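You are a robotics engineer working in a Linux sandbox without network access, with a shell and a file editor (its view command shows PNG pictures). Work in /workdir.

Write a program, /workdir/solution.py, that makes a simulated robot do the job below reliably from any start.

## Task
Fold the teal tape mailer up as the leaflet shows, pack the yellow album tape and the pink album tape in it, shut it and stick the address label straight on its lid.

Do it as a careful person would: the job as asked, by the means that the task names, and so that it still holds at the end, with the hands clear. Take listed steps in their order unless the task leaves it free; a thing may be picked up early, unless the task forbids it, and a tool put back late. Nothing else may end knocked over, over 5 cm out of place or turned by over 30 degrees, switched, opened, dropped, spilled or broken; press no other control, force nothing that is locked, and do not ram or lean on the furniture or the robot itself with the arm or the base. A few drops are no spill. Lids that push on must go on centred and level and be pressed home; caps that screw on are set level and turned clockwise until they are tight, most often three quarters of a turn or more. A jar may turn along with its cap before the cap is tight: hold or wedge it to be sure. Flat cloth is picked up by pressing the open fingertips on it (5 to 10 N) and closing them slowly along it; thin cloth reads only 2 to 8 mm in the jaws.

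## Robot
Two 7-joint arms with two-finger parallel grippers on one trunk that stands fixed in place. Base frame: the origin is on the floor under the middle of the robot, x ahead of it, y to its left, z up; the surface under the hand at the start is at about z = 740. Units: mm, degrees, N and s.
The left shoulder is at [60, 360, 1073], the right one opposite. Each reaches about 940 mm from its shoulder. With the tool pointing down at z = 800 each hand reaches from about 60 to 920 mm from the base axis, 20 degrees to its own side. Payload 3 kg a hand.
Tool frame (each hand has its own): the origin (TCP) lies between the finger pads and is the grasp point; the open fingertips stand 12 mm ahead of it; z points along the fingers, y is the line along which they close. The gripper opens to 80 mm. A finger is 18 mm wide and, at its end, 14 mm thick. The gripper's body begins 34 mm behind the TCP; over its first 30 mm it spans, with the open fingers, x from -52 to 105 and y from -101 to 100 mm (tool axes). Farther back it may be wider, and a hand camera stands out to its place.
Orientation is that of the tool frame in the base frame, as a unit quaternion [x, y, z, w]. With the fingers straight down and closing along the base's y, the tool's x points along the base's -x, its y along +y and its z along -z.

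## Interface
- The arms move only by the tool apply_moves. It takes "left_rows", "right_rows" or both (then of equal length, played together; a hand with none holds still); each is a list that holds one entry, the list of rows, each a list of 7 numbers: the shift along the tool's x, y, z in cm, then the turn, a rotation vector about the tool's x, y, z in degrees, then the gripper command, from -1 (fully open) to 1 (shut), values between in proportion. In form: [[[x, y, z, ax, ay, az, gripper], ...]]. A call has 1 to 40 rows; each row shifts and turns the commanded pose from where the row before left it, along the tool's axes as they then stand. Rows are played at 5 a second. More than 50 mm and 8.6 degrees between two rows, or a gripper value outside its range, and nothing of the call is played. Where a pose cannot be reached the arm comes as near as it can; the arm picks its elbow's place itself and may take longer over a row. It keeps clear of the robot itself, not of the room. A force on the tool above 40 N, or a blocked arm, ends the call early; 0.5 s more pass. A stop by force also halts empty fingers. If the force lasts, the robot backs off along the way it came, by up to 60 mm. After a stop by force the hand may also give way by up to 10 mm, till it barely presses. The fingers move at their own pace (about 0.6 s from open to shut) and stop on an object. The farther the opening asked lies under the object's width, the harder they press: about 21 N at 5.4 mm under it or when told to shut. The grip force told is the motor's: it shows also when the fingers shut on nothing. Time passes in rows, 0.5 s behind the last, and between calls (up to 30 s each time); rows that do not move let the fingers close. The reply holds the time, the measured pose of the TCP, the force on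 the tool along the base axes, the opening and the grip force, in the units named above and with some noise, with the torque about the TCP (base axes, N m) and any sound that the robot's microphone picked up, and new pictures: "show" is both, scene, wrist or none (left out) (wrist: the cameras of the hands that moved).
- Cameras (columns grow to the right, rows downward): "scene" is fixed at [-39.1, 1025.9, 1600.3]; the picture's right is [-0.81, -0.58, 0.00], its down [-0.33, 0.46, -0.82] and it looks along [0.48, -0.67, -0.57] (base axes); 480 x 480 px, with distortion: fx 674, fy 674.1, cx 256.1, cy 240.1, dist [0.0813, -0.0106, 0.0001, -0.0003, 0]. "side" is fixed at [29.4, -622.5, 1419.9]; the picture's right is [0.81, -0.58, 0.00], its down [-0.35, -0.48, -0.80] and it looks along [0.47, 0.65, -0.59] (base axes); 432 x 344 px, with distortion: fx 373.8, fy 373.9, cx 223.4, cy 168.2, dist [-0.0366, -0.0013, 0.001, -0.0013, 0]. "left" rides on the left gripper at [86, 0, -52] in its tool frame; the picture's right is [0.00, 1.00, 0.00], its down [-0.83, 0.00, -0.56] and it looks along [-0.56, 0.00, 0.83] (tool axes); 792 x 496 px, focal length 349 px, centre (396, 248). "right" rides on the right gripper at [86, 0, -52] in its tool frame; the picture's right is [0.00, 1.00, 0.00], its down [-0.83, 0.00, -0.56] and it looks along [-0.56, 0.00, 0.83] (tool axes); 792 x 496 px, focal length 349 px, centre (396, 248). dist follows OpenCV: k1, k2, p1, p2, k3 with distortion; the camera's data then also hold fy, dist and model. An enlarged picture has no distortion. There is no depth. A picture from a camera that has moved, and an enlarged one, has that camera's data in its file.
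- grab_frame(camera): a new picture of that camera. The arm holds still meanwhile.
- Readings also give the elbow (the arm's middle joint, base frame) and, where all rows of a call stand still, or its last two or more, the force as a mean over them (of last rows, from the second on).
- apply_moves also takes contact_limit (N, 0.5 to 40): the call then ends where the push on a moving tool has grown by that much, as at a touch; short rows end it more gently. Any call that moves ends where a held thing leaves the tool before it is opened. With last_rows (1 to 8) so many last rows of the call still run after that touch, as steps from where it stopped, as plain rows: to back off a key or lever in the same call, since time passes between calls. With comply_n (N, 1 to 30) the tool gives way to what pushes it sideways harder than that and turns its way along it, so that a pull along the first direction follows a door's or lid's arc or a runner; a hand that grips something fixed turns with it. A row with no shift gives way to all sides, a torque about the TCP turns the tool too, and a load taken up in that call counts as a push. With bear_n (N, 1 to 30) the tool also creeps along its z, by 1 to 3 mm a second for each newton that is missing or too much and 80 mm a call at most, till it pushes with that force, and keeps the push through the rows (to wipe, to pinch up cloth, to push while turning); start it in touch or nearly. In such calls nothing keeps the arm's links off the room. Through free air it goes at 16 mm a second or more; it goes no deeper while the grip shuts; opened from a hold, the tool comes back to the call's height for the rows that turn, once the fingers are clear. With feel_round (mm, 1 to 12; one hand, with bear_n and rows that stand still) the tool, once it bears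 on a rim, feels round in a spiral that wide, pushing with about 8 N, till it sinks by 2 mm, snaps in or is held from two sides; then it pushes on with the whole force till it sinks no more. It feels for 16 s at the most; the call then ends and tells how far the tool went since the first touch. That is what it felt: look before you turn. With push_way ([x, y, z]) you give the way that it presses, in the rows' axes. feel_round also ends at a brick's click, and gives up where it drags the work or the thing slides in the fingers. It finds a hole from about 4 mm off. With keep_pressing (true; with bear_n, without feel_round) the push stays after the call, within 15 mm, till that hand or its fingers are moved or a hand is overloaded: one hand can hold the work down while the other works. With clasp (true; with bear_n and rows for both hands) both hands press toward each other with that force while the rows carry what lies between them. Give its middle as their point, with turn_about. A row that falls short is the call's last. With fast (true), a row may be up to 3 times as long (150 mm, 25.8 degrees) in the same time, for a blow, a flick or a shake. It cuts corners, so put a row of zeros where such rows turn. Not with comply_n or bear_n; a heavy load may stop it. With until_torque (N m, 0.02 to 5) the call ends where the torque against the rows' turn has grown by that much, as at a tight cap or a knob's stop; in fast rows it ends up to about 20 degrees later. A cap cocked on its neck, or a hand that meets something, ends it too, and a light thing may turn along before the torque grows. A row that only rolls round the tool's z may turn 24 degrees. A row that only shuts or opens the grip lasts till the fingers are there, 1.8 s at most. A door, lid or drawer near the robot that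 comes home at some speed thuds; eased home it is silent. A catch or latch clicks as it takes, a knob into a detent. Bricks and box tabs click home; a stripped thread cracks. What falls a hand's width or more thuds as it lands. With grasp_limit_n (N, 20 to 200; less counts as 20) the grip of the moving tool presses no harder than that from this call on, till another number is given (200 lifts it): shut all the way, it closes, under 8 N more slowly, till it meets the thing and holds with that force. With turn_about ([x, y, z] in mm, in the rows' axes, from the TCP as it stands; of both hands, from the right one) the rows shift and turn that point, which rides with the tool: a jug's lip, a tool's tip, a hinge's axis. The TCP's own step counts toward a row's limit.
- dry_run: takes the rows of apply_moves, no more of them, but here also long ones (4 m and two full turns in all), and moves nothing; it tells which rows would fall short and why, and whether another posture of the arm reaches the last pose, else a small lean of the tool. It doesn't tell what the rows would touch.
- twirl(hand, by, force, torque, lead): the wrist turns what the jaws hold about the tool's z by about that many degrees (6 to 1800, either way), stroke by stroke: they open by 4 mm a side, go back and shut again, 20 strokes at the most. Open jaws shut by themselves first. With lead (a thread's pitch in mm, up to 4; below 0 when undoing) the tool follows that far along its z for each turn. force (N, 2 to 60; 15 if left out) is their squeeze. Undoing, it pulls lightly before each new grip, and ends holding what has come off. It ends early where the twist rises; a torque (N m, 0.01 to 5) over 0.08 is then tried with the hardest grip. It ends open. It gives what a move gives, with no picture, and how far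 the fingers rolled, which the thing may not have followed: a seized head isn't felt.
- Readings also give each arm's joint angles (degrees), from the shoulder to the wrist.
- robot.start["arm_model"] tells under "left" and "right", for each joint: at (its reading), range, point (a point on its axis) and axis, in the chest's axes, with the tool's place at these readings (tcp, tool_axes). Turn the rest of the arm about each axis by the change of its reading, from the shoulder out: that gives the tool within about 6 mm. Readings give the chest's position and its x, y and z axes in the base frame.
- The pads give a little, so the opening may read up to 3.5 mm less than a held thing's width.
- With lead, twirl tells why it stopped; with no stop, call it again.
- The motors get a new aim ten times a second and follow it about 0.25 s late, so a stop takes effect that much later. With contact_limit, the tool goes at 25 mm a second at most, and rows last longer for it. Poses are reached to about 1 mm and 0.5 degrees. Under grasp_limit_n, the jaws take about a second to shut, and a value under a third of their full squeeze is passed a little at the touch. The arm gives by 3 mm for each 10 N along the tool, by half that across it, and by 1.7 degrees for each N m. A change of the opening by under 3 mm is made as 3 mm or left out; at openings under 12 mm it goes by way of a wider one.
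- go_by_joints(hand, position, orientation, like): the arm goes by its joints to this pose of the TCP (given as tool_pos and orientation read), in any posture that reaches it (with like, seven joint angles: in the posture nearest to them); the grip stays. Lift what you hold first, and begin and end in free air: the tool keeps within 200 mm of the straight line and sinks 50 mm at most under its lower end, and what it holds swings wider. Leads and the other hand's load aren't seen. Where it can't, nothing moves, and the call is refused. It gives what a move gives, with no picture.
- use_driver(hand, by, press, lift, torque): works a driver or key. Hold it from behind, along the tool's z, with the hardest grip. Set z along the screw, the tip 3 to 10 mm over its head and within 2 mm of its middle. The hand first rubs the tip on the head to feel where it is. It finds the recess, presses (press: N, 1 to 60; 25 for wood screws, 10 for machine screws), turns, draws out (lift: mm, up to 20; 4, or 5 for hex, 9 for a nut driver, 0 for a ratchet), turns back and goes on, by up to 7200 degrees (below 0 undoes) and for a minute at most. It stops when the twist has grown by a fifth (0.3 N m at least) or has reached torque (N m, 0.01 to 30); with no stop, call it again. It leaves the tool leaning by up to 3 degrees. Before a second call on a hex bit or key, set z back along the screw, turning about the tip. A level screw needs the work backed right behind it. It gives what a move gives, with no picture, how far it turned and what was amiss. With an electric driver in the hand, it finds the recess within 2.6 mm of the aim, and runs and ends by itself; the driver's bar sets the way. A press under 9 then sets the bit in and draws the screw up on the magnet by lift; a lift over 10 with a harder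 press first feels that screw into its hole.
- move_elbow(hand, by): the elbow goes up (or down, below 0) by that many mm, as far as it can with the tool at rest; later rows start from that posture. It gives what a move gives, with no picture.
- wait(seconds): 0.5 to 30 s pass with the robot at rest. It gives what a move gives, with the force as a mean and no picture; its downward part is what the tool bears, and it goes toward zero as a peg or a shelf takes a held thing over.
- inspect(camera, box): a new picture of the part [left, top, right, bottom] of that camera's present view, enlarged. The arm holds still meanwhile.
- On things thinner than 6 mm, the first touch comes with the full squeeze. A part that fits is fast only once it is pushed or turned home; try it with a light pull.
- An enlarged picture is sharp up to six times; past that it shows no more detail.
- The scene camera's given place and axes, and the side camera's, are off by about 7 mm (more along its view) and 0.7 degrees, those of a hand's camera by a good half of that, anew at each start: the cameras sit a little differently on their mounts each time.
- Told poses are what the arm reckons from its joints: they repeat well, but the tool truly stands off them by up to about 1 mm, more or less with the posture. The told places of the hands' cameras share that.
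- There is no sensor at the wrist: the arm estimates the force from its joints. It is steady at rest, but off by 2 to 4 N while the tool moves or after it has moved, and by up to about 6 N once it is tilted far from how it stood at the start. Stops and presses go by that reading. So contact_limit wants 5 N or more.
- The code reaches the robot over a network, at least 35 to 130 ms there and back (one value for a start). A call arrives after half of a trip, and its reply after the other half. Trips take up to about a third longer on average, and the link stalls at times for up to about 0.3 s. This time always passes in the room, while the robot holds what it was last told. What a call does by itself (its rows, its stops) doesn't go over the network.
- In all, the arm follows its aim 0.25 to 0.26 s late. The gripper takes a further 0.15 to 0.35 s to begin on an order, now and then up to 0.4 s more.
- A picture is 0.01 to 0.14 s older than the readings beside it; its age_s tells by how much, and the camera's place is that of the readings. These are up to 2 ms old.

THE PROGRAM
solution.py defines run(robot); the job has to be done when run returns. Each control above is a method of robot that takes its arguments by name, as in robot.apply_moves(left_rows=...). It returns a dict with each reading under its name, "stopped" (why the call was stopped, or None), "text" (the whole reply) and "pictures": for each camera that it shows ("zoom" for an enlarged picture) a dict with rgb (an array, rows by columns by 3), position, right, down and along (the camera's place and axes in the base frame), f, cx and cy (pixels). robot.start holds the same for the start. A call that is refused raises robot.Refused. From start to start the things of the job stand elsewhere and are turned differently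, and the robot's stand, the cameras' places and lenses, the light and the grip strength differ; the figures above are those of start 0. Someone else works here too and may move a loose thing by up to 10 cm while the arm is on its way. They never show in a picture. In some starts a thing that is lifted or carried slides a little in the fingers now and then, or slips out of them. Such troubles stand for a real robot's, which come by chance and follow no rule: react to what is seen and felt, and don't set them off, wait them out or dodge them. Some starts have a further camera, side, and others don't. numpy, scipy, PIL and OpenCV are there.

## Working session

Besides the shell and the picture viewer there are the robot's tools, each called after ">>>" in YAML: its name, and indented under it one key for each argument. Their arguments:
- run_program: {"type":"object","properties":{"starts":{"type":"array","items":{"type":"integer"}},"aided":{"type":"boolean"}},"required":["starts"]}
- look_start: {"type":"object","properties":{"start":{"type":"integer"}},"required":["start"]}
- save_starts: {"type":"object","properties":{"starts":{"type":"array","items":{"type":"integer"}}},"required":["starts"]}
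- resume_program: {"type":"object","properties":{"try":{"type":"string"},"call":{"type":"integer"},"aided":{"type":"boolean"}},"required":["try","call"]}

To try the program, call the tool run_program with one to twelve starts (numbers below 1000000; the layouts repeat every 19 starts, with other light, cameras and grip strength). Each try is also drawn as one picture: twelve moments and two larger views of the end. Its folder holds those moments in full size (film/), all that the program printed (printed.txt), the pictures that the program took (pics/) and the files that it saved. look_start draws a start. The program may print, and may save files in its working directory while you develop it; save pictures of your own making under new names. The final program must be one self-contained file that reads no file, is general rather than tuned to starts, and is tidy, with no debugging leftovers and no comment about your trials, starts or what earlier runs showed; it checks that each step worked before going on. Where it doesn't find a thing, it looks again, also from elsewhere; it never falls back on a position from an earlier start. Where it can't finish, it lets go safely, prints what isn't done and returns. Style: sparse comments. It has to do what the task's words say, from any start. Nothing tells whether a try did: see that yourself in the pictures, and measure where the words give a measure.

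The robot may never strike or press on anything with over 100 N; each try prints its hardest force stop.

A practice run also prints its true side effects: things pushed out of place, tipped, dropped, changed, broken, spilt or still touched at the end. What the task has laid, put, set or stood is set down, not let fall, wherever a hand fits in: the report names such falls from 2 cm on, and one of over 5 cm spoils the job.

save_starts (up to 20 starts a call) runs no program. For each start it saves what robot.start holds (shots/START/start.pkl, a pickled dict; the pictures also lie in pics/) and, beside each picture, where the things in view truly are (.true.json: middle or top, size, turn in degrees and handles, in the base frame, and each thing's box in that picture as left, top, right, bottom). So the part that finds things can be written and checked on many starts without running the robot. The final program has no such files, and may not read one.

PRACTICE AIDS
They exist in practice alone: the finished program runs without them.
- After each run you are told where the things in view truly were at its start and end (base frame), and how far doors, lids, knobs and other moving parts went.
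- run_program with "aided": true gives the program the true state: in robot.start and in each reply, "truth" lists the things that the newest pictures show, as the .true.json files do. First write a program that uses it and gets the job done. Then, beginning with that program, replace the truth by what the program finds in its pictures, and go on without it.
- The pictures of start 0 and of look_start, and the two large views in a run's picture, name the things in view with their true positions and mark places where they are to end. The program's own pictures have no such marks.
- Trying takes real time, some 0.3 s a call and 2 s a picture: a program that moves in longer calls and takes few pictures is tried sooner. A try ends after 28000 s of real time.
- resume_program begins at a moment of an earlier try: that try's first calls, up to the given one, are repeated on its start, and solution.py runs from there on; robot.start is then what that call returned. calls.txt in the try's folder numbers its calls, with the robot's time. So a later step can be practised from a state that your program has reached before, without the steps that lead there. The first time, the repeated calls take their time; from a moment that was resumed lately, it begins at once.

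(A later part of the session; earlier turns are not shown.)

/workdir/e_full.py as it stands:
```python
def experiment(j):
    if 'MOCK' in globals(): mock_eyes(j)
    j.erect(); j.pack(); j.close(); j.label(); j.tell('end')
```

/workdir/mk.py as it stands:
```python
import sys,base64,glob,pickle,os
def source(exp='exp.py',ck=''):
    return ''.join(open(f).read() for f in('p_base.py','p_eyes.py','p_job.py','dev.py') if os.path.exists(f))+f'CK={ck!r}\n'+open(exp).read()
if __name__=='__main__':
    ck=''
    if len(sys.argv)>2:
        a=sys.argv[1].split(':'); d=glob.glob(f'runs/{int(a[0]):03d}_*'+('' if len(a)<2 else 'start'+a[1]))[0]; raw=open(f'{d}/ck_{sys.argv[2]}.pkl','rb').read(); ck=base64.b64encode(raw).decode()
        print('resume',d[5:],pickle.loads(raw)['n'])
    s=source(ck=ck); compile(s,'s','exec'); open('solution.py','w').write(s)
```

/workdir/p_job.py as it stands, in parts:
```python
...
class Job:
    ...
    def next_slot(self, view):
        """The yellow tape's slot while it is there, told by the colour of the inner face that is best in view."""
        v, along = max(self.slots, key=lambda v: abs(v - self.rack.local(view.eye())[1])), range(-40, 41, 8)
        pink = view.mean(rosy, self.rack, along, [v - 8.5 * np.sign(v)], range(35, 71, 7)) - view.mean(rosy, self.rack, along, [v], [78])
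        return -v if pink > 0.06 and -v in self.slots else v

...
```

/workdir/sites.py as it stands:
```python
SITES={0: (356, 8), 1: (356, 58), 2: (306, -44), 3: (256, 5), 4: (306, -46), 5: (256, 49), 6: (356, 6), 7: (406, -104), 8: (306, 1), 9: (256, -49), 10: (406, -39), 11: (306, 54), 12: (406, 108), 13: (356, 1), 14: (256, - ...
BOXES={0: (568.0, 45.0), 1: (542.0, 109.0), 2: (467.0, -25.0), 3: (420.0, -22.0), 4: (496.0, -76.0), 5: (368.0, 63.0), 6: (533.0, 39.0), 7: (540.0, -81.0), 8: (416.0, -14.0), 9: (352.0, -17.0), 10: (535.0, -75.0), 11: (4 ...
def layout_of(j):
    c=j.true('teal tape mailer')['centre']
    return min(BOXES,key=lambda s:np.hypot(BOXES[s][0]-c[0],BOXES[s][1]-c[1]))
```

```bash
cd /workdir; sed -i 's/return -v if pink > 0.06/return -v if pink > 0.07/' p_job.py; cat sites.py e_full.py > exp.py; LIM=0 python3 mock.py exp.py 3 15 | cut -c1-200; python3 mk.py; cat > sum.sh <<'E'
#!/bin/bash
for d in runs/$1_*; do echo "== ${d#runs/} L$(( ${d##*start} % 19 )) $(grep -c '^press' $d/trace.txt)pr $(grep -c '^sq0' $d/trace.txt)sq $(grep '^c68' $d/trace.txt | cut -d' ' -f2 | tr '\n' ' ')"; grep -E '^  !|^again|^fail|moved|> change' $d/trace.txt | grep -v 'changed by as much' | sed 's/stopped in //; s/ #[0-9]* t[0-9]*//' | cut -c1-${2:-130}; done
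E
chmod +x sum.sh
```

```text
turned | nearR  [15:-4]
```

>>> run_program:
  starts: [133,134,135,140,143,144,145,147,148,149,150,151]
  aided: true

```text
start 133: the program ran to its end; ended at 501 s after 217 calls; force stops 0; side effects: none; picture: runs/101_start133/film.png
truly, at the start (base frame, mm): teal tape mailer middle [568.0, 45.0, 741.0], turned -91.0 degrees; yellow album tape middle [468.0, -349.0, 783.0], turned -136.0 degrees; teal tape mailer inside top [572.0, 45.0, 743.0], turned -91.0 degrees; pink album tape middle [516.0, -400.0, 783.0], turned -136.0 degrees; address label middle [470.0, 382.0, 815.0], turned -85.0 degrees; pickup leaflet middle [776.0, -370.0, 873.0], turned 90.0 degrees; tape holder middle [492.0, -375.0, 751.0], turned -136.0 degrees; teal tape mailer left back ear middle [657.0, 153.0, 741.0], turned to 0.0 degrees (shut 90.0, open 0.0); power tube middle [585.0, -507.0, 794.0], turned -90.0 degrees; teal tape mailer left outer wall middle [571.0, 164.0, 741.0], turned to -0.0 degrees (shut 90.0, open 0.0); teal tape mailer left wall top middle [572.0, 198.0, 741.0], turned to 0.0 degrees (shut 90.0, open 0.0); teal tape mailer right inner wall middle [564.0, -141.0, 741.0], turned to 0.0 degrees (shut 90.0, open 0.0); teal tape mailer left lid wing middle [744.0, 140.0, 741.0], turned to 0.0 degrees (shut 90.0, open 0.0); teal tape mailer left inner wall middle [573.0, 231.0, 741.0], turned to 0.0 degrees (shut 90.0, open 0.0); teal tape mailer back wall middle [656.0, 43.0, 741.0], turned to -0.0 degrees (shut 90.0, open 0.0); preamp tube middle [520.0, -507.0, 780.0], turned -90.0 degrees
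truly, at the end (base frame, mm): teal tape mailer middle [438.0, 4.0, 741.0], turned -90.0 degrees; yellow album tape middle [443.0, 2.0, 751.0], turned -89.0 degrees; teal tape mailer inside top [442.0, 4.0, 743.0], turned -90.0 degrees; pink album tape middle [455.0, 3.0, 768.0], turned -91.0 degrees; address label middle [439.0, -15.0, 803.0], turned -90.0 degrees; teal tape mailer left wall top middle [438.0, 89.0, 803.0], turned to 82.6 degrees (shut 90.0, open 0.0); teal tape mailer right wall top middle [438.0, -82.0, 803.0], turned to 87.4 degrees (shut 90.0, open 0.0); teal tape mailer left outer wall middle [438.0, 92.0, 772.0], turned to 89.6 degrees (shut 90.0, open 0.0); teal tape mailer right outer wall middle [438.0, -85.0, 772.0], turned to 89.6 degrees (shut 90.0, open 0.0); teal tape mailer left front ear middle [406.0, 89.0, 771.0], turned to 89.5 degrees (shut 90.0, open 0.0); teal tape mailer right front ear middle [406.0, -82.0, 771.0], turned to 89.5 degrees (shut 90.0, open 0.0); teal tape mailer left lid wing middle [439.0, 77.0, 778.0], turned to 98.9 degrees (shut 90.0, open 0.0); teal tape mailer right lid wing middle [439.0, -70.0, 778.0], turned to 98.2 degrees (shut 90.0, open 0.0); teal tape mailer left inner wall middle [438.0, 85.0, 773.0], turned to 96.6 degrees (shut 90.0, open 0.0); teal tape mailer right inner wall middle [438.0, -78.0, 773.0], turned to 91.9 degrees (shut 90.0, open 0.0); teal tape mailer left back ear middle [469.0, 89.0, 770.0], turned to 89.5 degrees (shut 90.0, open 0.0)
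truly, parts that move: teal tape mailer left back ear turns from 90 (shut) to 0 (open) degrees: 0 at the start, 0 to 131.7 on the way, 89.5 at the end; teal tape mailer left outer wall turns from 90 (shut) to 0 (open) degrees: -0 at the start, -0.2 to 90.4 on the way, 89.6 at the end; teal tape mailer left wall top turns from 90 (shut) to 0 (open) degrees: 0 at the start, 0 to 99.1 on the way, 82.6 at the end; teal tape mailer right inner wall turns from 90 (shut) to 0 (open) degrees: 0 at the start, 0 to 121 on the way, 91.9 at the end; teal tape mailer left lid wing turns from 90 (shut) to 0 (open) degrees: 0 at the start, -7 to 170.6 on the way, 98.9 at the end; teal tape mailer left inner wall turns from 90 (shut) to 0 (open) degrees: 0 at the start, 0 to 119.5 on the way, 96.6 at the end; teal tape mailer back wall turns from 90 (shut) to 0 (open) degrees: -0 at the start, -0 to 136 on the way, 90.9 at the end; teal tape mailer left front ear turns from 90 (shut) to 0 (open) degrees: -0 at the start, -0 to 151 on the way, 89.5 at the end
end t501 box(-0,1,1) y0 t0 liw=97 llw=99 lwt=83 riw=92 rlw=98 rwt=87 ~A(1,-18,63)y-90t2 ~P(17,-0,28)y-91t180 ~Y(5,-1,11)y-89t180

start 134: the program ran to its end; ended at 512 s after 217 calls; force stops 0; side effects: none; picture: runs/101_start134/film.png
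truly, at the start (base frame, mm): teal tape mailer middle [542.0, 109.0, 741.0], turned -102.0 degrees; yellow album tape middle [508.0, -342.0, 783.0], turned -42.0 degrees; teal tape mailer inside top [546.0, 108.0, 743.0], turned -102.0 degrees; pink album tape middle [555.0, -289.0, 783.0], turned -42.0 degrees; address label middle [562.0, 399.0, 815.0], turned -76.0 degrees; teal tape mailer left front ear middle [480.0, 234.0, 741.0], turned to -0.0 degrees (shut 90.0, open 0.0); teal tape mailer left outer wall middle [566.0, 226.0, 741.0], turned to -0.0 degrees (shut 90.0, open 0.0); teal tape mailer left wall top middle [573.0, 259.0, 741.0], turned to 0.0 degrees (shut 90.0, open 0.0); teal tape mailer left inner wall middle [579.0, 291.0, 741.0], turned to 0.0 degrees (shut 90.0, open 0.0); tape holder middle [531.0, -316.0, 751.0], turned -42.0 degrees; teal tape mailer front wall middle [457.0, 127.0, 741.0], turned to 0.0 degrees (shut 90.0, open 0.0); label feeder middle [599.0, 407.0, 777.0], turned -76.0 degrees; teal tape mailer left back ear middle [648.0, 199.0, 741.0], turned to 0.0 degrees (shut 90.0, open 0.0); teal tape mailer right inner wall middle [504.0, -73.0, 741.0], turned to 0.0 degrees (shut 90.0, open 0.0); teal tape mailer right wall top middle [511.0, -41.0, 741.0], turned to 0.0 degrees (shut 90.0, open 0.0); teal tape mailer back wall middle [627.0, 91.0, 741.0], turned to -0.0 degrees (shut 90.0, open 0.0)
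truly, at the end (base frame, mm): teal tape mailer middle [438.0, 21.0, 741.0], turned -90.0 degrees; yellow album tape middle [425.0, 22.0, 751.0], turned -90.0 degrees; teal tape mailer inside top [442.0, 21.0, 743.0], turned -90.0 degrees; pink album tape middle [457.0, 21.0, 768.0], turned -90.0 degrees; address label middle [437.0, 2.0, 802.0], turned -90.0 degrees; teal tape mailer right wall top middle [438.0, -64.0, 803.0], turned to 84.4 degrees (shut 90.0, open 0.0); teal tape mailer right outer wall middle [438.0, -68.0, 772.0], turned to 89.6 degrees (shut 90.0, open 0.0); teal tape mailer right front ear middle [407.0, -64.0, 771.0], turned to 89.5 degrees (shut 90.0, open 0.0); teal tape mailer right lid wing middle [439.0, -53.0, 778.0], turned to 98.5 degrees (shut 90.0, open 0.0); teal tape mailer right inner wall middle [438.0, -60.0, 773.0], turned to 94.9 degrees (shut 90.0, open 0.0); teal tape mailer left wall top middle [438.0, 106.0, 803.0], turned to 83.0 degrees (shut 90.0, open 0.0); teal tape mailer right back ear middle [469.0, -64.0, 770.0], turned to 89.5 degrees (shut 90.0, open 0.0); teal tape mailer lid middle [439.0, 21.0, 800.0], turned to 91.5 degrees (shut 90.0, open 0.0); teal tape mailer left outer wall middle [438.0, 110.0, 772.0], turned to 89.6 degrees (shut 90.0, open 0.0); teal tape mailer left front ear middle [406.0, 106.0, 771.0], turned to 89.5 degrees (shut 90.0, open 0.0); teal tape mailer left inner wall middle [438.0, 102.0, 773.0], turned to 96.3 degrees (shut 90.0, open 0.0)
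truly, parts that move: teal tape mailer left front ear turns from 90 (shut) to 0 (open) degrees: -0 at the start, -0 to 149.4 on the way, 89.5 at the end; teal tape mailer left outer wall turns from 90 (shut) to 0 (open) degrees: -0 at the start, -0 to 90.4 on the way, 89.6 at the end; teal tape mailer left wall top turns from 90 (shut) to 0 (open) degrees: 0 at the start, 0 to 99.1 on the way, 83 at the end; teal tape mailer left inner wall turns from 90 (shut) to 0 (open) degrees: 0 at the start, 0 to 114.4 on the way, 96.3 at the end; teal tape mailer front wall turns from 90 (shut) to 0 (open) degrees: 0 at the start, -31.5 to 92.4 on the way, 89.3 at the end; teal tape mailer left back ear turns from 90 (shut) to 0 (open) degrees: 0 at the start, 0 to 130.6 on the way, 89.5 at the end; teal tape mailer right inner wall turns from 90 (shut) to 0 (open) degrees: 0 at the start, 0 to 119.9 on the way, 94.9 at the end; teal tape mailer right wall top turns from 90 (shut) to 0 (open) degrees: 0 at the start, 0 to 84.6 on the way, 84.4 at the end
end t512 box(1,-1,1) y-0 t0 lid=92 liw=96 lwt=83 riw=95 rlw=98 rwt=84 ~A(-0,-20,62)y-90t2 ~P(20,-1,28)y-90t180 ~Y(-12,-0,11)y-90t180

start 135: the program ran to its end; ended at 475 s after 208 calls; force stops 0; side effects: none; picture: runs/101_start135/film.png
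truly, at the start (base frame, mm): teal tape mailer middle [467.0, -25.0, 741.0], turned -100.0 degrees; yellow album tape middle [525.0, -407.0, 783.0], turned 100.0 degrees; teal tape mailer inside top [471.0, -25.0, 743.0], turned -100.0 degrees; pink album tape middle [456.0, -419.0, 783.0], turned 100.0 degrees; address label middle [462.0, 330.0, 815.0], turned -60.0 degrees; mailer leaflet middle [711.0, 331.0, 873.0], turned -90.0 degrees; teal tape mailer left lid wing middle [654.0, 44.0, 741.0], turned to 0.0 degrees (shut 90.0, open 0.0); teal tape mailer left back ear middle [570.0, 69.0, 741.0], turned to 0.0 degrees (shut 90.0, open 0.0); red pole magnet middle [865.0, 132.0, 759.0], turned 90.0 degrees; teal tape mailer left inner wall middle [498.0, 159.0, 741.0], turned to 0.0 degrees (shut 90.0, open 0.0); blue pole magnet middle [865.0, 105.0, 759.0], turned 90.0 degrees; blue pole magnet middle [865.0, 159.0, 759.0], turned 90.0 degrees; teal tape mailer left wall top middle [493.0, 126.0, 741.0], turned to 0.0 degrees (shut 90.0, open 0.0); blue pole magnet middle [865.0, 78.0, 759.0], turned 90.0 degrees; teal tape mailer left outer wall middle [487.0, 93.0, 741.0], turned to -0.0 degrees (shut 90.0, open 0.0); teal tape mailer lid middle [637.0, -54.0, 741.0], turned to -0.0 degrees (shut 90.0, open 0.0)
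truly, at the end (base frame, mm): teal tape mailer middle [437.0, -42.0, 741.0], turned -90.0 degrees; yellow album tape middle [435.0, -43.0, 751.0], turned 90.0 degrees; teal tape mailer inside top [441.0, -42.0, 743.0], turned -90.0 degrees; pink album tape middle [430.0, -39.0, 768.0], turned 89.0 degrees; address label middle [438.0, -62.0, 802.0], turned -90.0 degrees; teal tape mailer left wall top middle [437.0, 43.0, 803.0], turned to 88.4 degrees (shut 90.0, open 0.0); teal tape mailer right wall top middle [437.0, -127.0, 803.0], turned to 80.6 degrees (shut 90.0, open 0.0); teal tape mailer left outer wall middle [437.0, 46.0, 772.0], turned to 89.5 degrees (shut 90.0, open 0.0); teal tape mailer left front ear middle [405.0, 43.0, 771.0], turned to 89.5 degrees (shut 90.0, open 0.0); teal tape mailer left lid wing middle [438.0, 31.0, 778.0], turned to 98.6 degrees (shut 90.0, open 0.0); teal tape mailer left inner wall middle [437.0, 39.0, 773.0], turned to 90.9 degrees (shut 90.0, open 0.0); teal tape mailer right outer wall middle [437.0, -131.0, 772.0], turned to 89.6 degrees (shut 90.0, open 0.0); teal tape mailer right front ear middle [406.0, -127.0, 771.0], turned to 89.5 degrees (shut 90.0, open 0.0); teal tape mailer right lid wing middle [438.0, -117.0, 778.0], turned to 96.7 degrees (shut 90.0, open 0.0); teal tape mailer left back ear middle [468.0, 43.0, 770.0], turned to 89.5 degrees (shut 90.0, open 0.0); teal tape mailer right inner wall middle [437.0, -124.0, 774.0], turned to 98.6 degrees (shut 90.0, open 0.0)
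truly, parts that move: teal tape mailer left lid wing turns from 90 (shut) to 0 (open) degrees: 0 at the start, -6.4 to 169.7 on the way, 98.6 at the end; teal tape mailer left back ear turns from 90 (shut) to 0 (open) degrees: 0 at the start, 0 to 133.6 on the way, 89.5 at the end; teal tape mailer left inner wall turns from 90 (shut) to 0 (open) degrees: 0 at the start, 0 to 114.2 on the way, 90.9 at the end; teal tape mailer left wall top turns from 90 (shut) to 0 (open) degrees: 0 at the start, 0 to 99.1 on the way, 88.4 at the end; teal tape mailer left outer wall turns from 90 (shut) to 0 (open) degrees: -0 at the start, -0.1 to 90.4 on the way, 89.5 at the end; teal tape mailer lid turns from 90 (shut) to 0 (open) degrees: -0 at the start, -3.4 to 91.5 on the way, 91.5 at the end; teal tape mailer right inner wall turns from 90 (shut) to 0 (open) degrees: 0 at the start, 0 to 120.1 on the way, 98.6 at the end; teal tape mailer right wall top turns from 90 (shut) to 0 (open) degrees: 0 at the start, 0 to 80.8 on the way, 80.6 at the end
end t474 box(2,1,1) y-0 t0 llw=99 lwt=88 riw=99 rlw=97 rwt=81 ~A(3,-19,62)y-90t2 ~P(-5,4,28)y89t0 ~Y(-0,0,11)y90t0

start 140: the program ran to its end; ended at 487 s after 208 calls; force stops 0; side effects: none; picture: runs/101_start140/film.png
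truly, at the start (base frame, mm): teal tape mailer middle [540.0, -81.0, 741.0], turned -89.0 degrees; yellow album tape middle [592.0, -388.0, 783.0], turned 167.0 degrees; teal tape mailer inside top [544.0, -81.0, 743.0], turned -89.0 degrees; pink album tape middle [576.0, -456.0, 783.0], turned 167.0 degrees; address label middle [498.0, 280.0, 815.0], turned -104.0 degrees; tape holder middle [584.0, -422.0, 751.0], turned 167.0 degrees; teal tape mailer right inner wall middle [544.0, -267.0, 741.0], turned to 0.0 degrees (shut 90.0, open 0.0); teal tape mailer right wall top middle [543.0, -234.0, 741.0], turned to 0.0 degrees (shut 90.0, open 0.0); teal tape mailer right outer wall middle [543.0, -200.0, 741.0], turned to -0.0 degrees (shut 90.0, open 0.0); teal tape mailer right front ear middle [457.0, -193.0, 741.0], turned to -0.0 degrees (shut 90.0, open 0.0); teal tape mailer right back ear middle [628.0, -189.0, 741.0], turned to 0.0 degrees (shut 90.0, open 0.0); teal tape mailer left front ear middle [452.0, 27.0, 741.0], turned to -0.0 degrees (shut 90.0, open 0.0); preamp tube middle [570.0, -607.0, 780.0], turned -90.0 degrees; power tube middle [635.0, -607.0, 794.0], turned -90.0 degrees; teal tape mailer front wall middle [453.0, -83.0, 741.0], turned to 0.0 degrees (shut 90.0, open 0.0); teal tape mailer left outer wall middle [537.0, 38.0, 741.0], turned to -0.0 degrees (shut 90.0, open 0.0)
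truly, at the end (base frame, mm): teal tape mailer middle [476.0, -45.0, 741.0], turned -90.0 degrees; yellow album tape middle [481.0, -44.0, 751.0], turned -90.0 degrees; teal tape mailer inside top [480.0, -45.0, 743.0], turned -90.0 degrees; pink album tape middle [494.0, -45.0, 768.0], turned -91.0 degrees; address label middle [478.0, -63.0, 802.0], turned -90.0 degrees; teal tape mailer left wall top middle [476.0, 41.0, 803.0], turned to 82.5 degrees (shut 90.0, open 0.0); teal tape mailer left front ear middle [444.0, 41.0, 771.0], turned to 89.5 degrees (shut 90.0, open 0.0); teal tape mailer left lid wing middle [477.0, 29.0, 778.0], turned to 98.7 degrees (shut 90.0, open 0.0); teal tape mailer left outer wall middle [476.0, 44.0, 772.0], turned to 89.6 degrees (shut 90.0, open 0.0); teal tape mailer left inner wall middle [476.0, 37.0, 773.0], turned to 96.8 degrees (shut 90.0, open 0.0); teal tape mailer left back ear middle [507.0, 40.0, 770.0], turned to 89.5 degrees (shut 90.0, open 0.0); teal tape mailer lid middle [477.0, -45.0, 800.0], turned to 91.5 degrees (shut 90.0, open 0.0); teal tape mailer right wall top middle [476.0, -130.0, 803.0], turned to 86.3 degrees (shut 90.0, open 0.0); label feeder middle [535.0, 271.0, 777.0], turned -104.0 degrees; teal tape mailer front wall middle [419.0, -45.0, 772.0], turned to 89.3 degrees (shut 90.0, open 0.0); teal tape mailer tuck flap middle [422.0, -45.0, 771.0], turned to 88.1 degrees (shut 90.0, open 0.0)
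truly, parts that move: teal tape mailer right inner wall turns from 90 (shut) to 0 (open) degrees: 0 at the start, 0 to 115.3 on the way, 93 at the end; teal tape mailer right wall top turns from 90 (shut) to 0 (open) degrees: 0 at the start, 0 to 99 on the way, 86.3 at the end; teal tape mailer right outer wall turns from 90 (shut) to 0 (open) degrees: -0 at the start, -0 to 90.4 on the way, 89.6 at the end; teal tape mailer right front ear turns from 90 (shut) to 0 (open) degrees: -0 at the start, -0 to 152.6 on the way, 89.5 at the end; teal tape mailer right back ear turns from 90 (shut) to 0 (open) degrees: 0 at the start, 0 to 132 on the way, 89.5 at the end; teal tape mailer left front ear turns from 90 (shut) to 0 (open) degrees: -0 at the start, -0 to 139.7 on the way, 89.5 at the end; teal tape mailer front wall turns from 90 (shut) to 0 (open) degrees: 0 at the start, -30.5 to 92.4 on the way, 89.3 at the end; teal tape mailer left outer wall turns from 90 (shut) to 0 (open) degrees: -0 at the start, -0.7 to 99.4 on the way, 89.6 at the end
end t486 box(-0,-2,1) y-0 t0 lid=92 liw=97 llw=99 lwt=82 rwt=86 tuck=88 ~A(2,-20,62)y-90t2 ~P(18,-2,28)y-91t180 ~Y(5,-1,11)y-90t180

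start 143: the program ran to its end; ended at 478 s after 219 calls; force stops 0; side effects: none; picture: runs/101_start143/film.png
truly, at the start (base frame, mm): teal tape mailer middle [535.0, -75.0, 741.0], turned -73.0 degrees; yellow album tape middle [633.0, -379.0, 783.0], turned 94.0 degrees; teal tape mailer inside top [539.0, -74.0, 743.0], turned -73.0 degrees; pink album tape middle [563.0, -385.0, 783.0], turned 94.0 degrees; address label middle [546.0, 353.0, 815.0], turned -122.0 degrees; teal tape mailer left inner wall middle [482.0, 103.0, 741.0], turned to 0.0 degrees (shut 90.0, open 0.0); teal tape mailer left wall top middle [491.0, 71.0, 741.0], turned to 0.0 degrees (shut 90.0, open 0.0); teal tape mailer left outer wall middle [501.0, 39.0, 741.0], turned to -0.0 degrees (shut 90.0, open 0.0); teal tape mailer left back ear middle [586.0, 55.0, 741.0], turned to 0.0 degrees (shut 90.0, open 0.0); teal tape mailer left front ear middle [422.0, 5.0, 741.0], turned to -0.0 degrees (shut 90.0, open 0.0); label feeder middle [578.0, 333.0, 777.0], turned -122.0 degrees; teal tape mailer left lid wing middle [672.0, 70.0, 741.0], turned to 0.0 degrees (shut 90.0, open 0.0); teal tape mailer back wall middle [619.0, -50.0, 741.0], turned to -0.0 degrees (shut 90.0, open 0.0); tape holder middle [598.0, -382.0, 751.0], turned 94.0 degrees; teal tape mailer front wall middle [452.0, -100.0, 741.0], turned to 0.0 degrees (shut 90.0, open 0.0); teal tape mailer lid middle [700.0, -26.0, 741.0], turned to -0.0 degrees (shut 90.0, open 0.0)
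truly, at the end (base frame, mm): teal tape mailer middle [476.0, -43.0, 741.0], turned -90.0 degrees; yellow album tape middle [473.0, -44.0, 751.0], turned 91.0 degrees; teal tape mailer inside top [480.0, -43.0, 743.0], turned -90.0 degrees; pink album tape middle [473.0, -43.0, 768.0], turned 91.0 degrees; address label middle [479.0, -62.0, 802.0], turned -90.0 degrees; teal tape mailer left wall top middle [476.0, 42.0, 803.0], turned to 84.0 degrees (shut 90.0, open 0.0); teal tape mailer right wall top middle [476.0, -128.0, 803.0], turned to 80.6 degrees (shut 90.0, open 0.0); teal tape mailer left front ear middle [444.0, 42.0, 771.0], turned to 89.5 degrees (shut 90.0, open 0.0); teal tape mailer right front ear middle [444.0, -128.0, 771.0], turned to 89.5 degrees (shut 90.0, open 0.0); teal tape mailer left outer wall middle [476.0, 45.0, 772.0], turned to 89.6 degrees (shut 90.0, open 0.0); teal tape mailer right outer wall middle [476.0, -132.0, 772.0], turned to 89.6 degrees (shut 90.0, open 0.0); teal tape mailer left lid wing middle [476.0, 31.0, 778.0], turned to 98.6 degrees (shut 90.0, open 0.0); teal tape mailer left inner wall middle [476.0, 38.0, 773.0], turned to 95.3 degrees (shut 90.0, open 0.0); teal tape mailer right lid wing middle [477.0, -117.0, 778.0], turned to 98.4 degrees (shut 90.0, open 0.0); teal tape mailer right inner wall middle [476.0, -125.0, 774.0], turned to 98.7 degrees (shut 90.0, open 0.0); teal tape mailer left back ear middle [507.0, 42.0, 770.0], turned to 89.5 degrees (shut 90.0, open 0.0)
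truly, parts that move: teal tape mailer left inner wall turns from 90 (shut) to 0 (open) degrees: 0 at the start, 0 to 113 on the way, 95.3 at the end; teal tape mailer left wall top turns from 90 (shut) to 0 (open) degrees: 0 at the start, 0 to 99.1 on the way, 84 at the end; teal tape mailer left outer wall turns from 90 (shut) to 0 (open) degrees: -0 at the start, -0 to 90.4 on the way, 89.6 at the end; teal tape mailer left back ear turns from 90 (shut) to 0 (open) degrees: 0 at the start, 0 to 130.1 on the way, 89.5 at the end; teal tape mailer left front ear turns from 90 (shut) to 0 (open) degrees: -0 at the start, -0 to 150.8 on the way, 89.5 at the end; teal tape mailer left lid wing turns from 90 (shut) to 0 (open) degrees: 0 at the start, -7.6 to 168.8 on the way, 98.6 at the end; teal tape mailer back wall turns from 90 (shut) to 0 (open) degrees: -0 at the start, -0 to 136.2 on the way, 90.9 at the end; teal tape mailer front wall turns from 90 (shut) to 0 (open) degrees: 0 at the start, -30.7 to 92.4 on the way, 89.3 at the end
end t477 box(-2,0,1) y-0 t0 liw=95 llw=99 lwt=84 riw=99 rlw=98 rwt=81 ~A(1,-19,62)y-90t2 ~P(-5,0,28)y91t0 ~Y(-5,-1,11)y91t0

start 144: the program ran to its end; ended at 492 s after 211 calls; force stops 0; side effects: none; picture: runs/101_start144/film.png
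truly, at the start (base frame, mm): teal tape mailer middle [433.0, 53.0, 741.0], turned -90.0 degrees; yellow album tape middle [542.0, -268.0, 783.0], turned 139.0 degrees; teal tape mailer inside top [437.0, 53.0, 743.0], turned -90.0 degrees; pink album tape middle [496.0, -321.0, 783.0], turned 139.0 degrees; address label middle [489.0, 433.0, 815.0], turned -112.0 degrees; teal tape mailer left back ear middle [519.0, 162.0, 741.0], turned to 0.0 degrees (shut 90.0, open 0.0); teal tape mailer left lid wing middle [607.0, 152.0, 741.0], turned to 0.0 degrees (shut 90.0, open 0.0); tape holder middle [519.0, -294.0, 751.0], turned 139.0 degrees; teal tape mailer left wall top middle [434.0, 206.0, 741.0], turned to 0.0 degrees (shut 90.0, open 0.0); teal tape mailer left inner wall middle [434.0, 239.0, 741.0], turned to 0.0 degrees (shut 90.0, open 0.0); teal tape mailer left outer wall middle [434.0, 172.0, 741.0], turned to -0.0 degrees (shut 90.0, open 0.0); label feeder middle [524.0, 418.0, 777.0], turned -112.0 degrees; teal tape mailer right inner wall middle [433.0, -133.0, 741.0], turned to 0.0 degrees (shut 90.0, open 0.0); teal tape mailer back wall middle [520.0, 53.0, 741.0], turned to -0.0 degrees (shut 90.0, open 0.0); teal tape mailer lid middle [606.0, 52.0, 741.0], turned to -0.0 degrees (shut 90.0, open 0.0); pickup leaflet middle [726.0, -320.0, 873.0], turned 90.0 degrees
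truly, at the end (base frame, mm): teal tape mailer middle [438.0, 22.0, 741.0], turned -90.0 degrees; yellow album tape middle [445.0, 23.0, 751.0], turned 89.0 degrees; teal tape mailer inside top [442.0, 22.0, 743.0], turned -90.0 degrees; pink album tape middle [454.0, 24.0, 768.0], turned 89.0 degrees; address label middle [439.0, 4.0, 802.0], turned -90.0 degrees; teal tape mailer right wall top middle [437.0, -63.0, 803.0], turned to 81.0 degrees (shut 90.0, open 0.0); teal tape mailer right outer wall middle [437.0, -66.0, 772.0], turned to 89.6 degrees (shut 90.0, open 0.0); teal tape mailer left wall top middle [439.0, 107.0, 803.0], turned to 84.4 degrees (shut 90.0, open 0.0); teal tape mailer right front ear middle [406.0, -63.0, 771.0], turned to 89.5 degrees (shut 90.0, open 0.0); teal tape mailer right lid wing middle [438.0, -52.0, 778.0], turned to 98.3 degrees (shut 90.0, open 0.0); teal tape mailer right inner wall middle [437.0, -59.0, 774.0], turned to 98.2 degrees (shut 90.0, open 0.0); teal tape mailer right back ear middle [468.0, -63.0, 770.0], turned to 89.5 degrees (shut 90.0, open 0.0); teal tape mailer lid middle [439.0, 22.0, 800.0], turned to 91.5 degrees (shut 90.0, open 0.0); label feeder middle [524.0, 418.0, 777.0], turned -112.0 degrees; teal tape mailer left outer wall middle [439.0, 111.0, 772.0], turned to 89.6 degrees (shut 90.0, open 0.0); teal tape mailer left front ear middle [407.0, 107.0, 771.0], turned to 89.5 degrees (shut 90.0, open 0.0)
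truly, parts that move: teal tape mailer left back ear turns from 90 (shut) to 0 (open) degrees: 0 at the start, -0.1 to 131.2 on the way, 89.5 at the end; teal tape mailer left lid wing turns from 90 (shut) to 0 (open) degrees: 0 at the start, -6.2 to 168 on the way, 97.6 at the end; teal tape mailer left wall top turns from 90 (shut) to 0 (open) degrees: 0 at the start, 0 to 99.2 on the way, 84.4 at the end; teal tape mailer left inner wall turns from 90 (shut) to 0 (open) degrees: 0 at the start, 0 to 116.9 on the way, 94.9 at the end; teal tape mailer left outer wall turns from 90 (shut) to 0 (open) degrees: -0 at the start, -0 to 90.4 on the way, 89.6 at the end; teal tape mailer right inner wall turns from 90 (shut) to 0 (open) degrees: 0 at the start, 0 to 120 on the way, 98.2 at the end; teal tape mailer back wall turns from 90 (shut) to 0 (open) degrees: -0 at the start, -0 to 136.2 on the way, 90.9 at the end; teal tape mailer lid turns from 90 (shut) to 0 (open) degrees: -0 at the start, -3.6 to 91.5 on the way, 91.5 at the end
end t491 box(1,0,1) y0 t0 lid=92 lwt=84 riw=98 rlw=98 rwt=81 ~A(2,-18,62)y-90t2 ~P(17,2,28)y89t0 ~Y(8,1,11)y89t0

start 145: the program ran to its end; ended at 477 s after 207 calls; force stops 0; side effects: none; picture: runs/101_start145/film.png
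truly, at the start (base frame, mm): teal tape mailer middle [551.0, 123.0, 741.0], turned -100.0 degrees; yellow album tape middle [571.0, -224.0, 783.0], turned -109.0 degrees; teal tape mailer inside top [554.0, 123.0, 743.0], turned -100.0 degrees; pink album tape middle [637.0, -247.0, 783.0], turned -109.0 degrees; address label middle [545.0, 454.0, 815.0], turned -82.0 degrees; teal tape mailer left front ear middle [486.0, 247.0, 741.0], turned to -0.0 degrees (shut 90.0, open 0.0); teal tape mailer left inner wall middle [583.0, 307.0, 741.0], turned to 0.0 degrees (shut 90.0, open 0.0); teal tape mailer left wall top middle [577.0, 274.0, 741.0], turned to 0.0 degrees (shut 90.0, open 0.0); label feeder middle [583.0, 459.0, 777.0], turned -82.0 degrees; teal tape mailer left outer wall middle [571.0, 240.0, 741.0], turned to -0.0 degrees (shut 90.0, open 0.0); tape holder middle [604.0, -236.0, 751.0], turned -109.0 degrees; pickup leaflet middle [826.0, -270.0, 873.0], turned 90.0 degrees; teal tape mailer front wall middle [465.0, 139.0, 741.0], turned to 0.0 degrees (shut 90.0, open 0.0); teal tape mailer left back ear middle [654.0, 216.0, 741.0], turned to 0.0 degrees (shut 90.0, open 0.0); power tube middle [635.0, -407.0, 794.0], turned -90.0 degrees; preamp tube middle [570.0, -407.0, 780.0], turned -90.0 degrees
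truly, at the end (base frame, mm): teal tape mailer middle [479.0, 69.0, 741.0], turned -90.0 degrees; yellow album tape middle [469.0, 68.0, 751.0], turned -90.0 degrees; teal tape mailer inside top [483.0, 68.0, 743.0], turned -90.0 degrees; address label middle [480.0, 47.0, 802.0], turned -90.0 degrees; teal tape mailer right wall top middle [478.0, -17.0, 803.0], turned to 79.9 degrees (shut 90.0, open 0.0); teal tape mailer right front ear middle [447.0, -16.0, 771.0], turned to 89.5 degrees (shut 90.0, open 0.0); teal tape mailer right outer wall middle [478.0, -20.0, 772.0], turned to 89.6 degrees (shut 90.0, open 0.0); teal tape mailer right lid wing middle [479.0, -7.0, 778.0], turned to 94.8 degrees (shut 90.0, open 0.0); teal tape mailer right inner wall middle [478.0, -13.0, 774.0], turned to 99.3 degrees (shut 90.0, open 0.0); teal tape mailer left wall top middle [479.0, 154.0, 803.0], turned to 85.9 degrees (shut 90.0, open 0.0); teal tape mailer right back ear middle [509.0, -17.0, 770.0], turned to 89.5 degrees (shut 90.0, open 0.0); teal tape mailer lid middle [479.0, 69.0, 800.0], turned to 91.5 degrees (shut 90.0, open 0.0); teal tape mailer left front ear middle [447.0, 154.0, 771.0], turned to 89.5 degrees (shut 90.0, open 0.0); teal tape mailer left outer wall middle [479.0, 157.0, 772.0], turned to 89.6 degrees (shut 90.0, open 0.0); teal tape mailer left inner wall middle [479.0, 150.0, 773.0], turned to 93.4 degrees (shut 90.0, open 0.0); teal tape mailer left lid wing middle [480.0, 142.0, 778.0], turned to 97.8 degrees (shut 90.0, open 0.0)
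truly, parts that move: teal tape mailer left front ear turns from 90 (shut) to 0 (open) degrees: -0 at the start, -1.9 to 151.9 on the way, 89.5 at the end; teal tape mailer left inner wall turns from 90 (shut) to 0 (open) degrees: 0 at the start, 0 to 111 on the way, 93.4 at the end; teal tape mailer left wall top turns from 90 (shut) to 0 (open) degrees: 0 at the start, 0 to 99.1 on the way, 85.9 at the end; teal tape mailer left outer wall turns from 90 (shut) to 0 (open) degrees: -0 at the start, -0.1 to 90.4 on the way, 89.6 at the end; teal tape mailer front wall turns from 90 (shut) to 0 (open) degrees: 0 at the start, -31 to 92.4 on the way, 89.3 at the end; teal tape mailer left back ear turns from 90 (shut) to 0 (open) degrees: 0 at the start, 0 to 132.9 on the way, 89.5 at the end; teal tape mailer right inner wall turns from 90 (shut) to 0 (open) degrees: 0 at the start, 0 to 119.6 on the way, 99.3 at the end; teal tape mailer right front ear turns from 90 (shut) to 0 (open) degrees: -0 at the start, -0 to 140.2 on the way, 89.5 at the end
end t477 box(1,2,1) y0 t0 lid=92 liw=93 lwt=86 riw=99 rlw=95 rwt=80 ~A(2,-20,62)y-90t2 ~P(17,1,28)y-90t180 ~Y(-9,1,11)y-90t180

start 147: the program ran to its end; ended at 503 s after 211 calls; force stops 0; side effects: none; picture: runs/101_start147/film.png
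truly, at the start (base frame, mm): teal tape mailer middle [408.0, -47.0, 741.0], turned -116.0 degrees; yellow album tape middle [348.0, -454.0, 783.0], turned -178.0 degrees; teal tape mailer inside top [411.0, -49.0, 743.0], turned -116.0 degrees; pink album tape middle [351.0, -524.0, 783.0], turned -178.0 degrees; address label middle [405.0, 247.0, 815.0], turned -102.0 degrees; teal tape mailer left outer wall middle [460.0, 59.0, 741.0], turned to -0.0 degrees (shut 90.0, open 0.0); teal tape mailer left back ear middle [533.0, 13.0, 741.0], turned to 0.0 degrees (shut 90.0, open 0.0); teal tape mailer left wall top middle [475.0, 90.0, 741.0], turned to 0.0 degrees (shut 90.0, open 0.0); teal tape mailer left inner wall middle [490.0, 120.0, 741.0], turned to 0.0 degrees (shut 90.0, open 0.0); teal tape mailer left front ear middle [379.0, 89.0, 741.0], turned to -0.0 degrees (shut 90.0, open 0.0); teal tape mailer back wall middle [486.0, -86.0, 741.0], turned to -0.0 degrees (shut 90.0, open 0.0); tape holder middle [350.0, -489.0, 751.0], turned -178.0 degrees; teal tape mailer left lid wing middle [607.0, -35.0, 741.0], turned to 0.0 degrees (shut 90.0, open 0.0); power tube middle [485.0, -607.0, 794.0], turned -90.0 degrees; label feeder middle [442.0, 239.0, 777.0], turned -102.0 degrees; preamp tube middle [420.0, -607.0, 780.0], turned -90.0 degrees
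truly, at the end (base frame, mm): teal tape mailer middle [419.0, -42.0, 741.0], turned -90.0 degrees; teal tape mailer inside top [423.0, -42.0, 743.0], turned -90.0 degrees; address label middle [419.0, -59.0, 802.0], turned -90.0 degrees; teal tape mailer left wall top middle [419.0, 43.0, 803.0], turned to 83.6 degrees (shut 90.0, open 0.0); teal tape mailer left lid wing middle [420.0, 32.0, 778.0], turned to 98.1 degrees (shut 90.0, open 0.0); teal tape mailer left outer wall middle [419.0, 46.0, 772.0], turned to 89.6 degrees (shut 90.0, open 0.0); teal tape mailer left inner wall middle [419.0, 39.0, 773.0], turned to 95.7 degrees (shut 90.0, open 0.0); teal tape mailer left front ear middle [387.0, 43.0, 771.0], turned to 89.5 degrees (shut 90.0, open 0.0); label feeder middle [442.0, 239.0, 777.0], turned -102.0 degrees; teal tape mailer left back ear middle [450.0, 43.0, 770.0], turned to 89.5 degrees (shut 90.0, open 0.0); teal tape mailer lid middle [419.0, -42.0, 800.0], turned to 91.5 degrees (shut 90.0, open 0.0); teal tape mailer right wall top middle [419.0, -128.0, 803.0], turned to 82.8 degrees (shut 90.0, open 0.0); teal tape mailer front wall middle [362.0, -42.0, 772.0], turned to 89.3 degrees (shut 90.0, open 0.0); teal tape mailer tuck flap middle [365.0, -42.0, 771.0], turned to 88.1 degrees (shut 90.0, open 0.0); teal tape mailer back wall middle [475.0, -42.0, 772.0], turned to 90.9 degrees (shut 90.0, open 0.0); tape holder middle [350.0, -489.0, 751.0], turned -178.0 degrees
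truly, parts that move: teal tape mailer left outer wall turns from 90 (shut) to 0 (open) degrees: -0 at the start, -0 to 90.4 on the way, 89.6 at the end; teal tape mailer left back ear turns from 90 (shut) to 0 (open) degrees: 0 at the start, 0 to 131.5 on the way, 89.5 at the end; teal tape mailer left wall top turns from 90 (shut) to 0 (open) degrees: 0 at the start, 0 to 99.1 on the way, 83.6 at the end; teal tape mailer left inner wall turns from 90 (shut) to 0 (open) degrees: 0 at the start, 0 to 115.6 on the way, 95.7 at the end; teal tape mailer left front ear turns from 90 (shut) to 0 (open) degrees: -0 at the start, -1.3 to 148.8 on the way, 89.5 at the end; teal tape mailer back wall turns from 90 (shut) to 0 (open) degrees: -0 at the start, -0 to 136.2 on the way, 90.9 at the end; teal tape mailer left lid wing turns from 90 (shut) to 0 (open) degrees: 0 at the start, -7.1 to 169 on the way, 98.1 at the end; teal tape mailer right back ear turns from 90 (shut) to 0 (open) degrees: 0 at the start, -0.2 to 132 on the way, 89.5 at the end
end t502 box(2,1,1) y0 t0 lid=92 liw=96 llw=98 lwt=84 rwt=83 tuck=88 ~A(2,-16,62)y-90t2 ~P(18,2,28)y-92t180 ~Y(6,1,11)y-90t180

start 148: the program ran to its end; ended at 530 s after 212 calls; force stops 0; side effects: none; picture: runs/101_start148/film.png
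truly, at the start (base frame, mm): teal tape mailer middle [386.0, -57.0, 741.0], turned -97.0 degrees; yellow album tape middle [417.0, -445.0, 783.0], turned 135.0 degrees; teal tape mailer inside top [390.0, -57.0, 743.0], turned -97.0 degrees; pink album tape middle [367.0, -494.0, 783.0], turned 135.0 degrees; address label middle [274.0, 281.0, 815.0], turned -69.0 degrees; power tube middle [435.0, -607.0, 794.0], turned -90.0 degrees; pickup leaflet middle [626.0, -470.0, 873.0], turned 90.0 degrees; tape holder middle [392.0, -470.0, 751.0], turned 135.0 degrees; preamp tube middle [370.0, -607.0, 780.0], turned -90.0 degrees; rectifier tube middle [435.0, -665.0, 788.0], turned -90.0 degrees; preamp tube middle [370.0, -665.0, 780.0], turned -90.0 degrees; power tube middle [435.0, -723.0, 794.0], turned -90.0 degrees; tube block middle [390.0, -665.0, 750.0], turned -90.0 degrees; teal tape mailer back wall middle [473.0, -67.0, 741.0], turned to -0.0 degrees (shut 90.0, open 0.0); teal tape mailer left back ear middle [485.0, 42.0, 741.0], turned to 0.0 degrees (shut 90.0, open 0.0); teal tape mailer lid middle [558.0, -78.0, 741.0], turned to -0.0 degrees (shut 90.0, open 0.0)
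truly, at the end (base frame, mm): teal tape mailer middle [367.0, -43.0, 741.0], turned -90.0 degrees; yellow album tape middle [364.0, -43.0, 751.0], turned 90.0 degrees; pink album tape middle [384.0, -44.0, 768.0], turned 90.0 degrees; address label middle [367.0, -61.0, 802.0], turned -90.0 degrees; teal tape mailer left wall top middle [366.0, 42.0, 803.0], turned to 85.1 degrees (shut 90.0, open 0.0); teal tape mailer left lid wing middle [367.0, 30.0, 778.0], turned to 99.3 degrees (shut 90.0, open 0.0); teal tape mailer left outer wall middle [366.0, 46.0, 772.0], turned to 89.6 degrees (shut 90.0, open 0.0); teal tape mailer left back ear middle [397.0, 42.0, 770.0], turned to 89.5 degrees (shut 90.0, open 0.0); teal tape mailer left inner wall middle [366.0, 38.0, 773.0], turned to 94.2 degrees (shut 90.0, open 0.0); teal tape mailer left front ear middle [334.0, 42.0, 771.0], turned to 89.5 degrees (shut 90.0, open 0.0); teal tape mailer lid middle [367.0, -43.0, 800.0], turned to 91.5 degrees (shut 90.0, open 0.0); teal tape mailer right wall top middle [367.0, -128.0, 803.0], turned to 82.0 degrees (shut 90.0, open 0.0); mailer leaflet middle [595.0, 274.0, 873.0], turned -88.0 degrees; label feeder middle [309.0, 294.0, 777.0], turned -69.0 degrees; teal tape mailer back wall middle [423.0, -43.0, 772.0], turned to 90.9 degrees (shut 90.0, open 0.0); tape holder middle [392.0, -470.0, 751.0], turned 135.0 degrees
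truly, parts that move: teal tape mailer back wall turns from 90 (shut) to 0 (open) degrees: -0 at the start, -0 to 136.3 on the way, 90.9 at the end; teal tape mailer left back ear turns from 90 (shut) to 0 (open) degrees: 0 at the start, 0 to 130.6 on the way, 89.5 at the end; teal tape mailer lid turns from 90 (shut) to 0 (open) degrees: -0 at the start, -3.2 to 91.5 on the way, 91.5 at the end; teal tape mailer right inner wall turns from 90 (shut) to 0 (open) degrees: 0 at the start, 0 to 119.6 on the way, 97.2 at the end; teal tape mailer right wall top turns from 90 (shut) to 0 (open) degrees: 0 at the start, 0 to 82.2 on the way, 82 at the end; teal tape mailer right outer wall turns from 90 (shut) to 0 (open) degrees: -0 at the start, -1 to 100.4 on the way, 89.6 at the end; teal tape mailer right back ear turns from 90 (shut) to 0 (open) degrees: 0 at the start, -0.1 to 133.6 on the way, 89.5 at the end; teal tape mailer left inner wall turns from 90 (shut) to 0 (open) degrees: 0 at the start, 0 to 113.5 on the way, 94.2 at the end
end t529 box(1,-0,1) y-0 t0 lid=92 liw=94 llw=99 lwt=85 rwt=82 ~A(1,-18,62)y-90t2 ~P(18,-1,28)y90t0 ~Y(-2,-0,11)y90t0

start 149: the program ran to its end; ended at 518 s after 220 calls; force stops 0; side effects: none; picture: runs/101_start149/film.png
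truly, at the start (base frame, mm): teal tape mailer middle [447.0, 59.0, 741.0], turned -82.0 degrees; yellow album tape middle [433.0, -266.0, 783.0], turned 82.0 degrees; teal tape mailer inside top [451.0, 59.0, 743.0], turned -82.0 degrees; pink album tape middle [364.0, -256.0, 783.0], turned 82.0 degrees; address label middle [343.0, 410.0, 815.0], turned -93.0 degrees; tape holder middle [399.0, -261.0, 751.0], turned 82.0 degrees; teal tape mailer right inner wall middle [472.0, -126.0, 741.0], turned to 0.0 degrees (shut 90.0, open 0.0); pickup leaflet middle [676.0, -320.0, 873.0], turned 90.0 degrees; teal tape mailer right wall top middle [467.0, -93.0, 741.0], turned to 0.0 degrees (shut 90.0, open 0.0); power tube middle [485.0, -457.0, 794.0], turned -90.0 degrees; preamp tube middle [420.0, -457.0, 780.0], turned -90.0 degrees; teal tape mailer right outer wall middle [463.0, -59.0, 741.0], turned to -0.0 degrees (shut 90.0, open 0.0); teal tape mailer left inner wall middle [422.0, 243.0, 741.0], turned to 0.0 degrees (shut 90.0, open 0.0); teal tape mailer left wall top middle [426.0, 210.0, 741.0], turned to 0.0 degrees (shut 90.0, open 0.0); teal tape mailer left outer wall middle [431.0, 177.0, 741.0], turned to -0.0 degrees (shut 90.0, open 0.0); teal tape mailer left back ear middle [517.0, 179.0, 741.0], turned to 0.0 degrees (shut 90.0, open 0.0)
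truly, at the end (base frame, mm): teal tape mailer middle [421.0, 42.0, 741.0], turned -90.0 degrees; yellow album tape middle [418.0, 41.0, 751.0], turned 89.0 degrees; teal tape mailer inside top [425.0, 42.0, 743.0], turned -90.0 degrees; pink album tape middle [429.0, 43.0, 768.0], turned 89.0 degrees; address label middle [421.0, 25.0, 802.0], turned -90.0 degrees; teal tape mailer right wall top middle [421.0, -43.0, 803.0], turned to 79.8 degrees (shut 90.0, open 0.0); teal tape mailer left wall top middle [421.0, 127.0, 803.0], turned to 84.8 degrees (shut 90.0, open 0.0); label feeder middle [380.0, 408.0, 777.0], turned -93.0 degrees; teal tape mailer right outer wall middle [421.0, -47.0, 772.0], turned to 89.6 degrees (shut 90.0, open 0.0); teal tape mailer right lid wing middle [422.0, -32.0, 778.0], turned to 98.7 degrees (shut 90.0, open 0.0); teal tape mailer right inner wall middle [421.0, -39.0, 774.0], turned to 99.4 degrees (shut 90.0, open 0.0); teal tape mailer right front ear middle [389.0, -43.0, 771.0], turned to 89.5 degrees (shut 90.0, open 0.0); tape holder middle [399.0, -261.0, 751.0], turned 82.0 degrees; teal tape mailer right back ear middle [452.0, -43.0, 770.0], turned to 89.5 degrees (shut 90.0, open 0.0); teal tape mailer left outer wall middle [421.0, 130.0, 772.0], turned to 89.6 degrees (shut 90.0, open 0.0); teal tape mailer left front ear middle [389.0, 127.0, 771.0], turned to 89.5 degrees (shut 90.0, open 0.0)
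truly, parts that move: teal tape mailer right inner wall turns from 90 (shut) to 0 (open) degrees: 0 at the start, 0 to 120.3 on the way, 99.4 at the end; teal tape mailer right wall top turns from 90 (shut) to 0 (open) degrees: 0 at the start, 0 to 80 on the way, 79.8 at the end; teal tape mailer right outer wall turns from 90 (shut) to 0 (open) degrees: -0 at the start, -0.9 to 100.6 on the way, 89.6 at the end; teal tape mailer left inner wall turns from 90 (shut) to 0 (open) degrees: 0 at the start, 0 to 114.6 on the way, 94.5 at the end; teal tape mailer left wall top turns from 90 (shut) to 0 (open) degrees: 0 at the start, 0 to 99.1 on the way, 84.8 at the end; teal tape mailer left outer wall turns from 90 (shut) to 0 (open) degrees: -0 at the start, -0 to 90.4 on the way, 89.6 at the end; teal tape mailer left back ear turns from 90 (shut) to 0 (open) degrees: 0 at the start, 0 to 124.7 on the way, 89.5 at the end; teal tape mailer left front ear turns from 90 (shut) to 0 (open) degrees: -0 at the start, -3 to 149.2 on the way, 89.5 at the end
end t517 box(2,-1,1) y-0 t0 lwt=85 riw=99 rlw=99 rwt=80 ~A(2,-18,62)y-90t2 ~P(10,-0,28)y89t0 ~Y(-1,-2,11)y89t0

start 150: the program ran to its end; ended at 511 s after 254 calls; force stops 0; side effects: none; picture: runs/101_start150/film.png
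truly, at the start (base frame, mm): teal tape mailer middle [496.0, 36.0, 741.0], turned -82.0 degrees; yellow album tape middle [452.0, -258.0, 783.0], turned -153.0 degrees; teal tape mailer inside top [500.0, 36.0, 743.0], turned -82.0 degrees; pink album tape middle [484.0, -320.0, 783.0], turned -153.0 degrees; address label middle [428.0, 400.0, 815.0], turned -96.0 degrees; pickup leaflet middle [726.0, -320.0, 873.0], turned 90.0 degrees; teal tape mailer right inner wall middle [521.0, -149.0, 741.0], turned to 0.0 degrees (shut 90.0, open 0.0); teal tape mailer right wall top middle [516.0, -116.0, 741.0], turned to 0.0 degrees (shut 90.0, open 0.0); mailer leaflet middle [708.0, 422.0, 873.0], turned -85.0 degrees; teal tape mailer right back ear middle [595.0, -62.0, 741.0], turned to 0.0 degrees (shut 90.0, open 0.0); tape holder middle [468.0, -289.0, 751.0], turned -153.0 degrees; teal tape mailer right outer wall middle [512.0, -82.0, 741.0], turned to -0.0 degrees (shut 90.0, open 0.0); teal tape mailer right lid wing middle [681.0, -40.0, 741.0], turned to 0.0 degrees (shut 90.0, open 0.0); teal tape mailer left lid wing middle [654.0, 158.0, 741.0], turned to 0.0 degrees (shut 90.0, open 0.0); power tube middle [535.0, -457.0, 794.0], turned -90.0 degrees; teal tape mailer right front ear middle [426.0, -84.0, 741.0], turned to -0.0 degrees (shut 90.0, open 0.0)
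truly, at the end (base frame, mm): teal tape mailer middle [438.0, 21.0, 741.0], turned -90.0 degrees; yellow album tape middle [447.0, 20.0, 751.0], turned -88.0 degrees; teal tape mailer inside top [442.0, 21.0, 743.0], turned -90.0 degrees; pink album tape middle [454.0, 22.0, 768.0], turned -91.0 degrees; address label middle [437.0, 3.0, 802.0], turned -90.0 degrees; teal tape mailer right wall top middle [439.0, -64.0, 803.0], turned to 80.7 degrees (shut 90.0, open 0.0); label feeder middle [466.0, 396.0, 777.0], turned -96.0 degrees; teal tape mailer right outer wall middle [439.0, -67.0, 772.0], turned to 89.6 degrees (shut 90.0, open 0.0); teal tape mailer right front ear middle [407.0, -64.0, 771.0], turned to 89.5 degrees (shut 90.0, open 0.0); teal tape mailer right lid wing middle [439.0, -53.0, 778.0], turned to 96.7 degrees (shut 90.0, open 0.0); teal tape mailer left wall top middle [438.0, 106.0, 803.0], turned to 83.1 degrees (shut 90.0, open 0.0); teal tape mailer right inner wall middle [439.0, -60.0, 774.0], turned to 98.5 degrees (shut 90.0, open 0.0); teal tape mailer lid middle [439.0, 21.0, 800.0], turned to 91.5 degrees (shut 90.0, open 0.0); tape holder middle [468.0, -289.0, 751.0], turned -153.0 degrees; teal tape mailer left outer wall middle [438.0, 110.0, 772.0], turned to 89.6 degrees (shut 90.0, open 0.0); teal tape mailer left front ear middle [406.0, 106.0, 771.0], turned to 89.5 degrees (shut 90.0, open 0.0)
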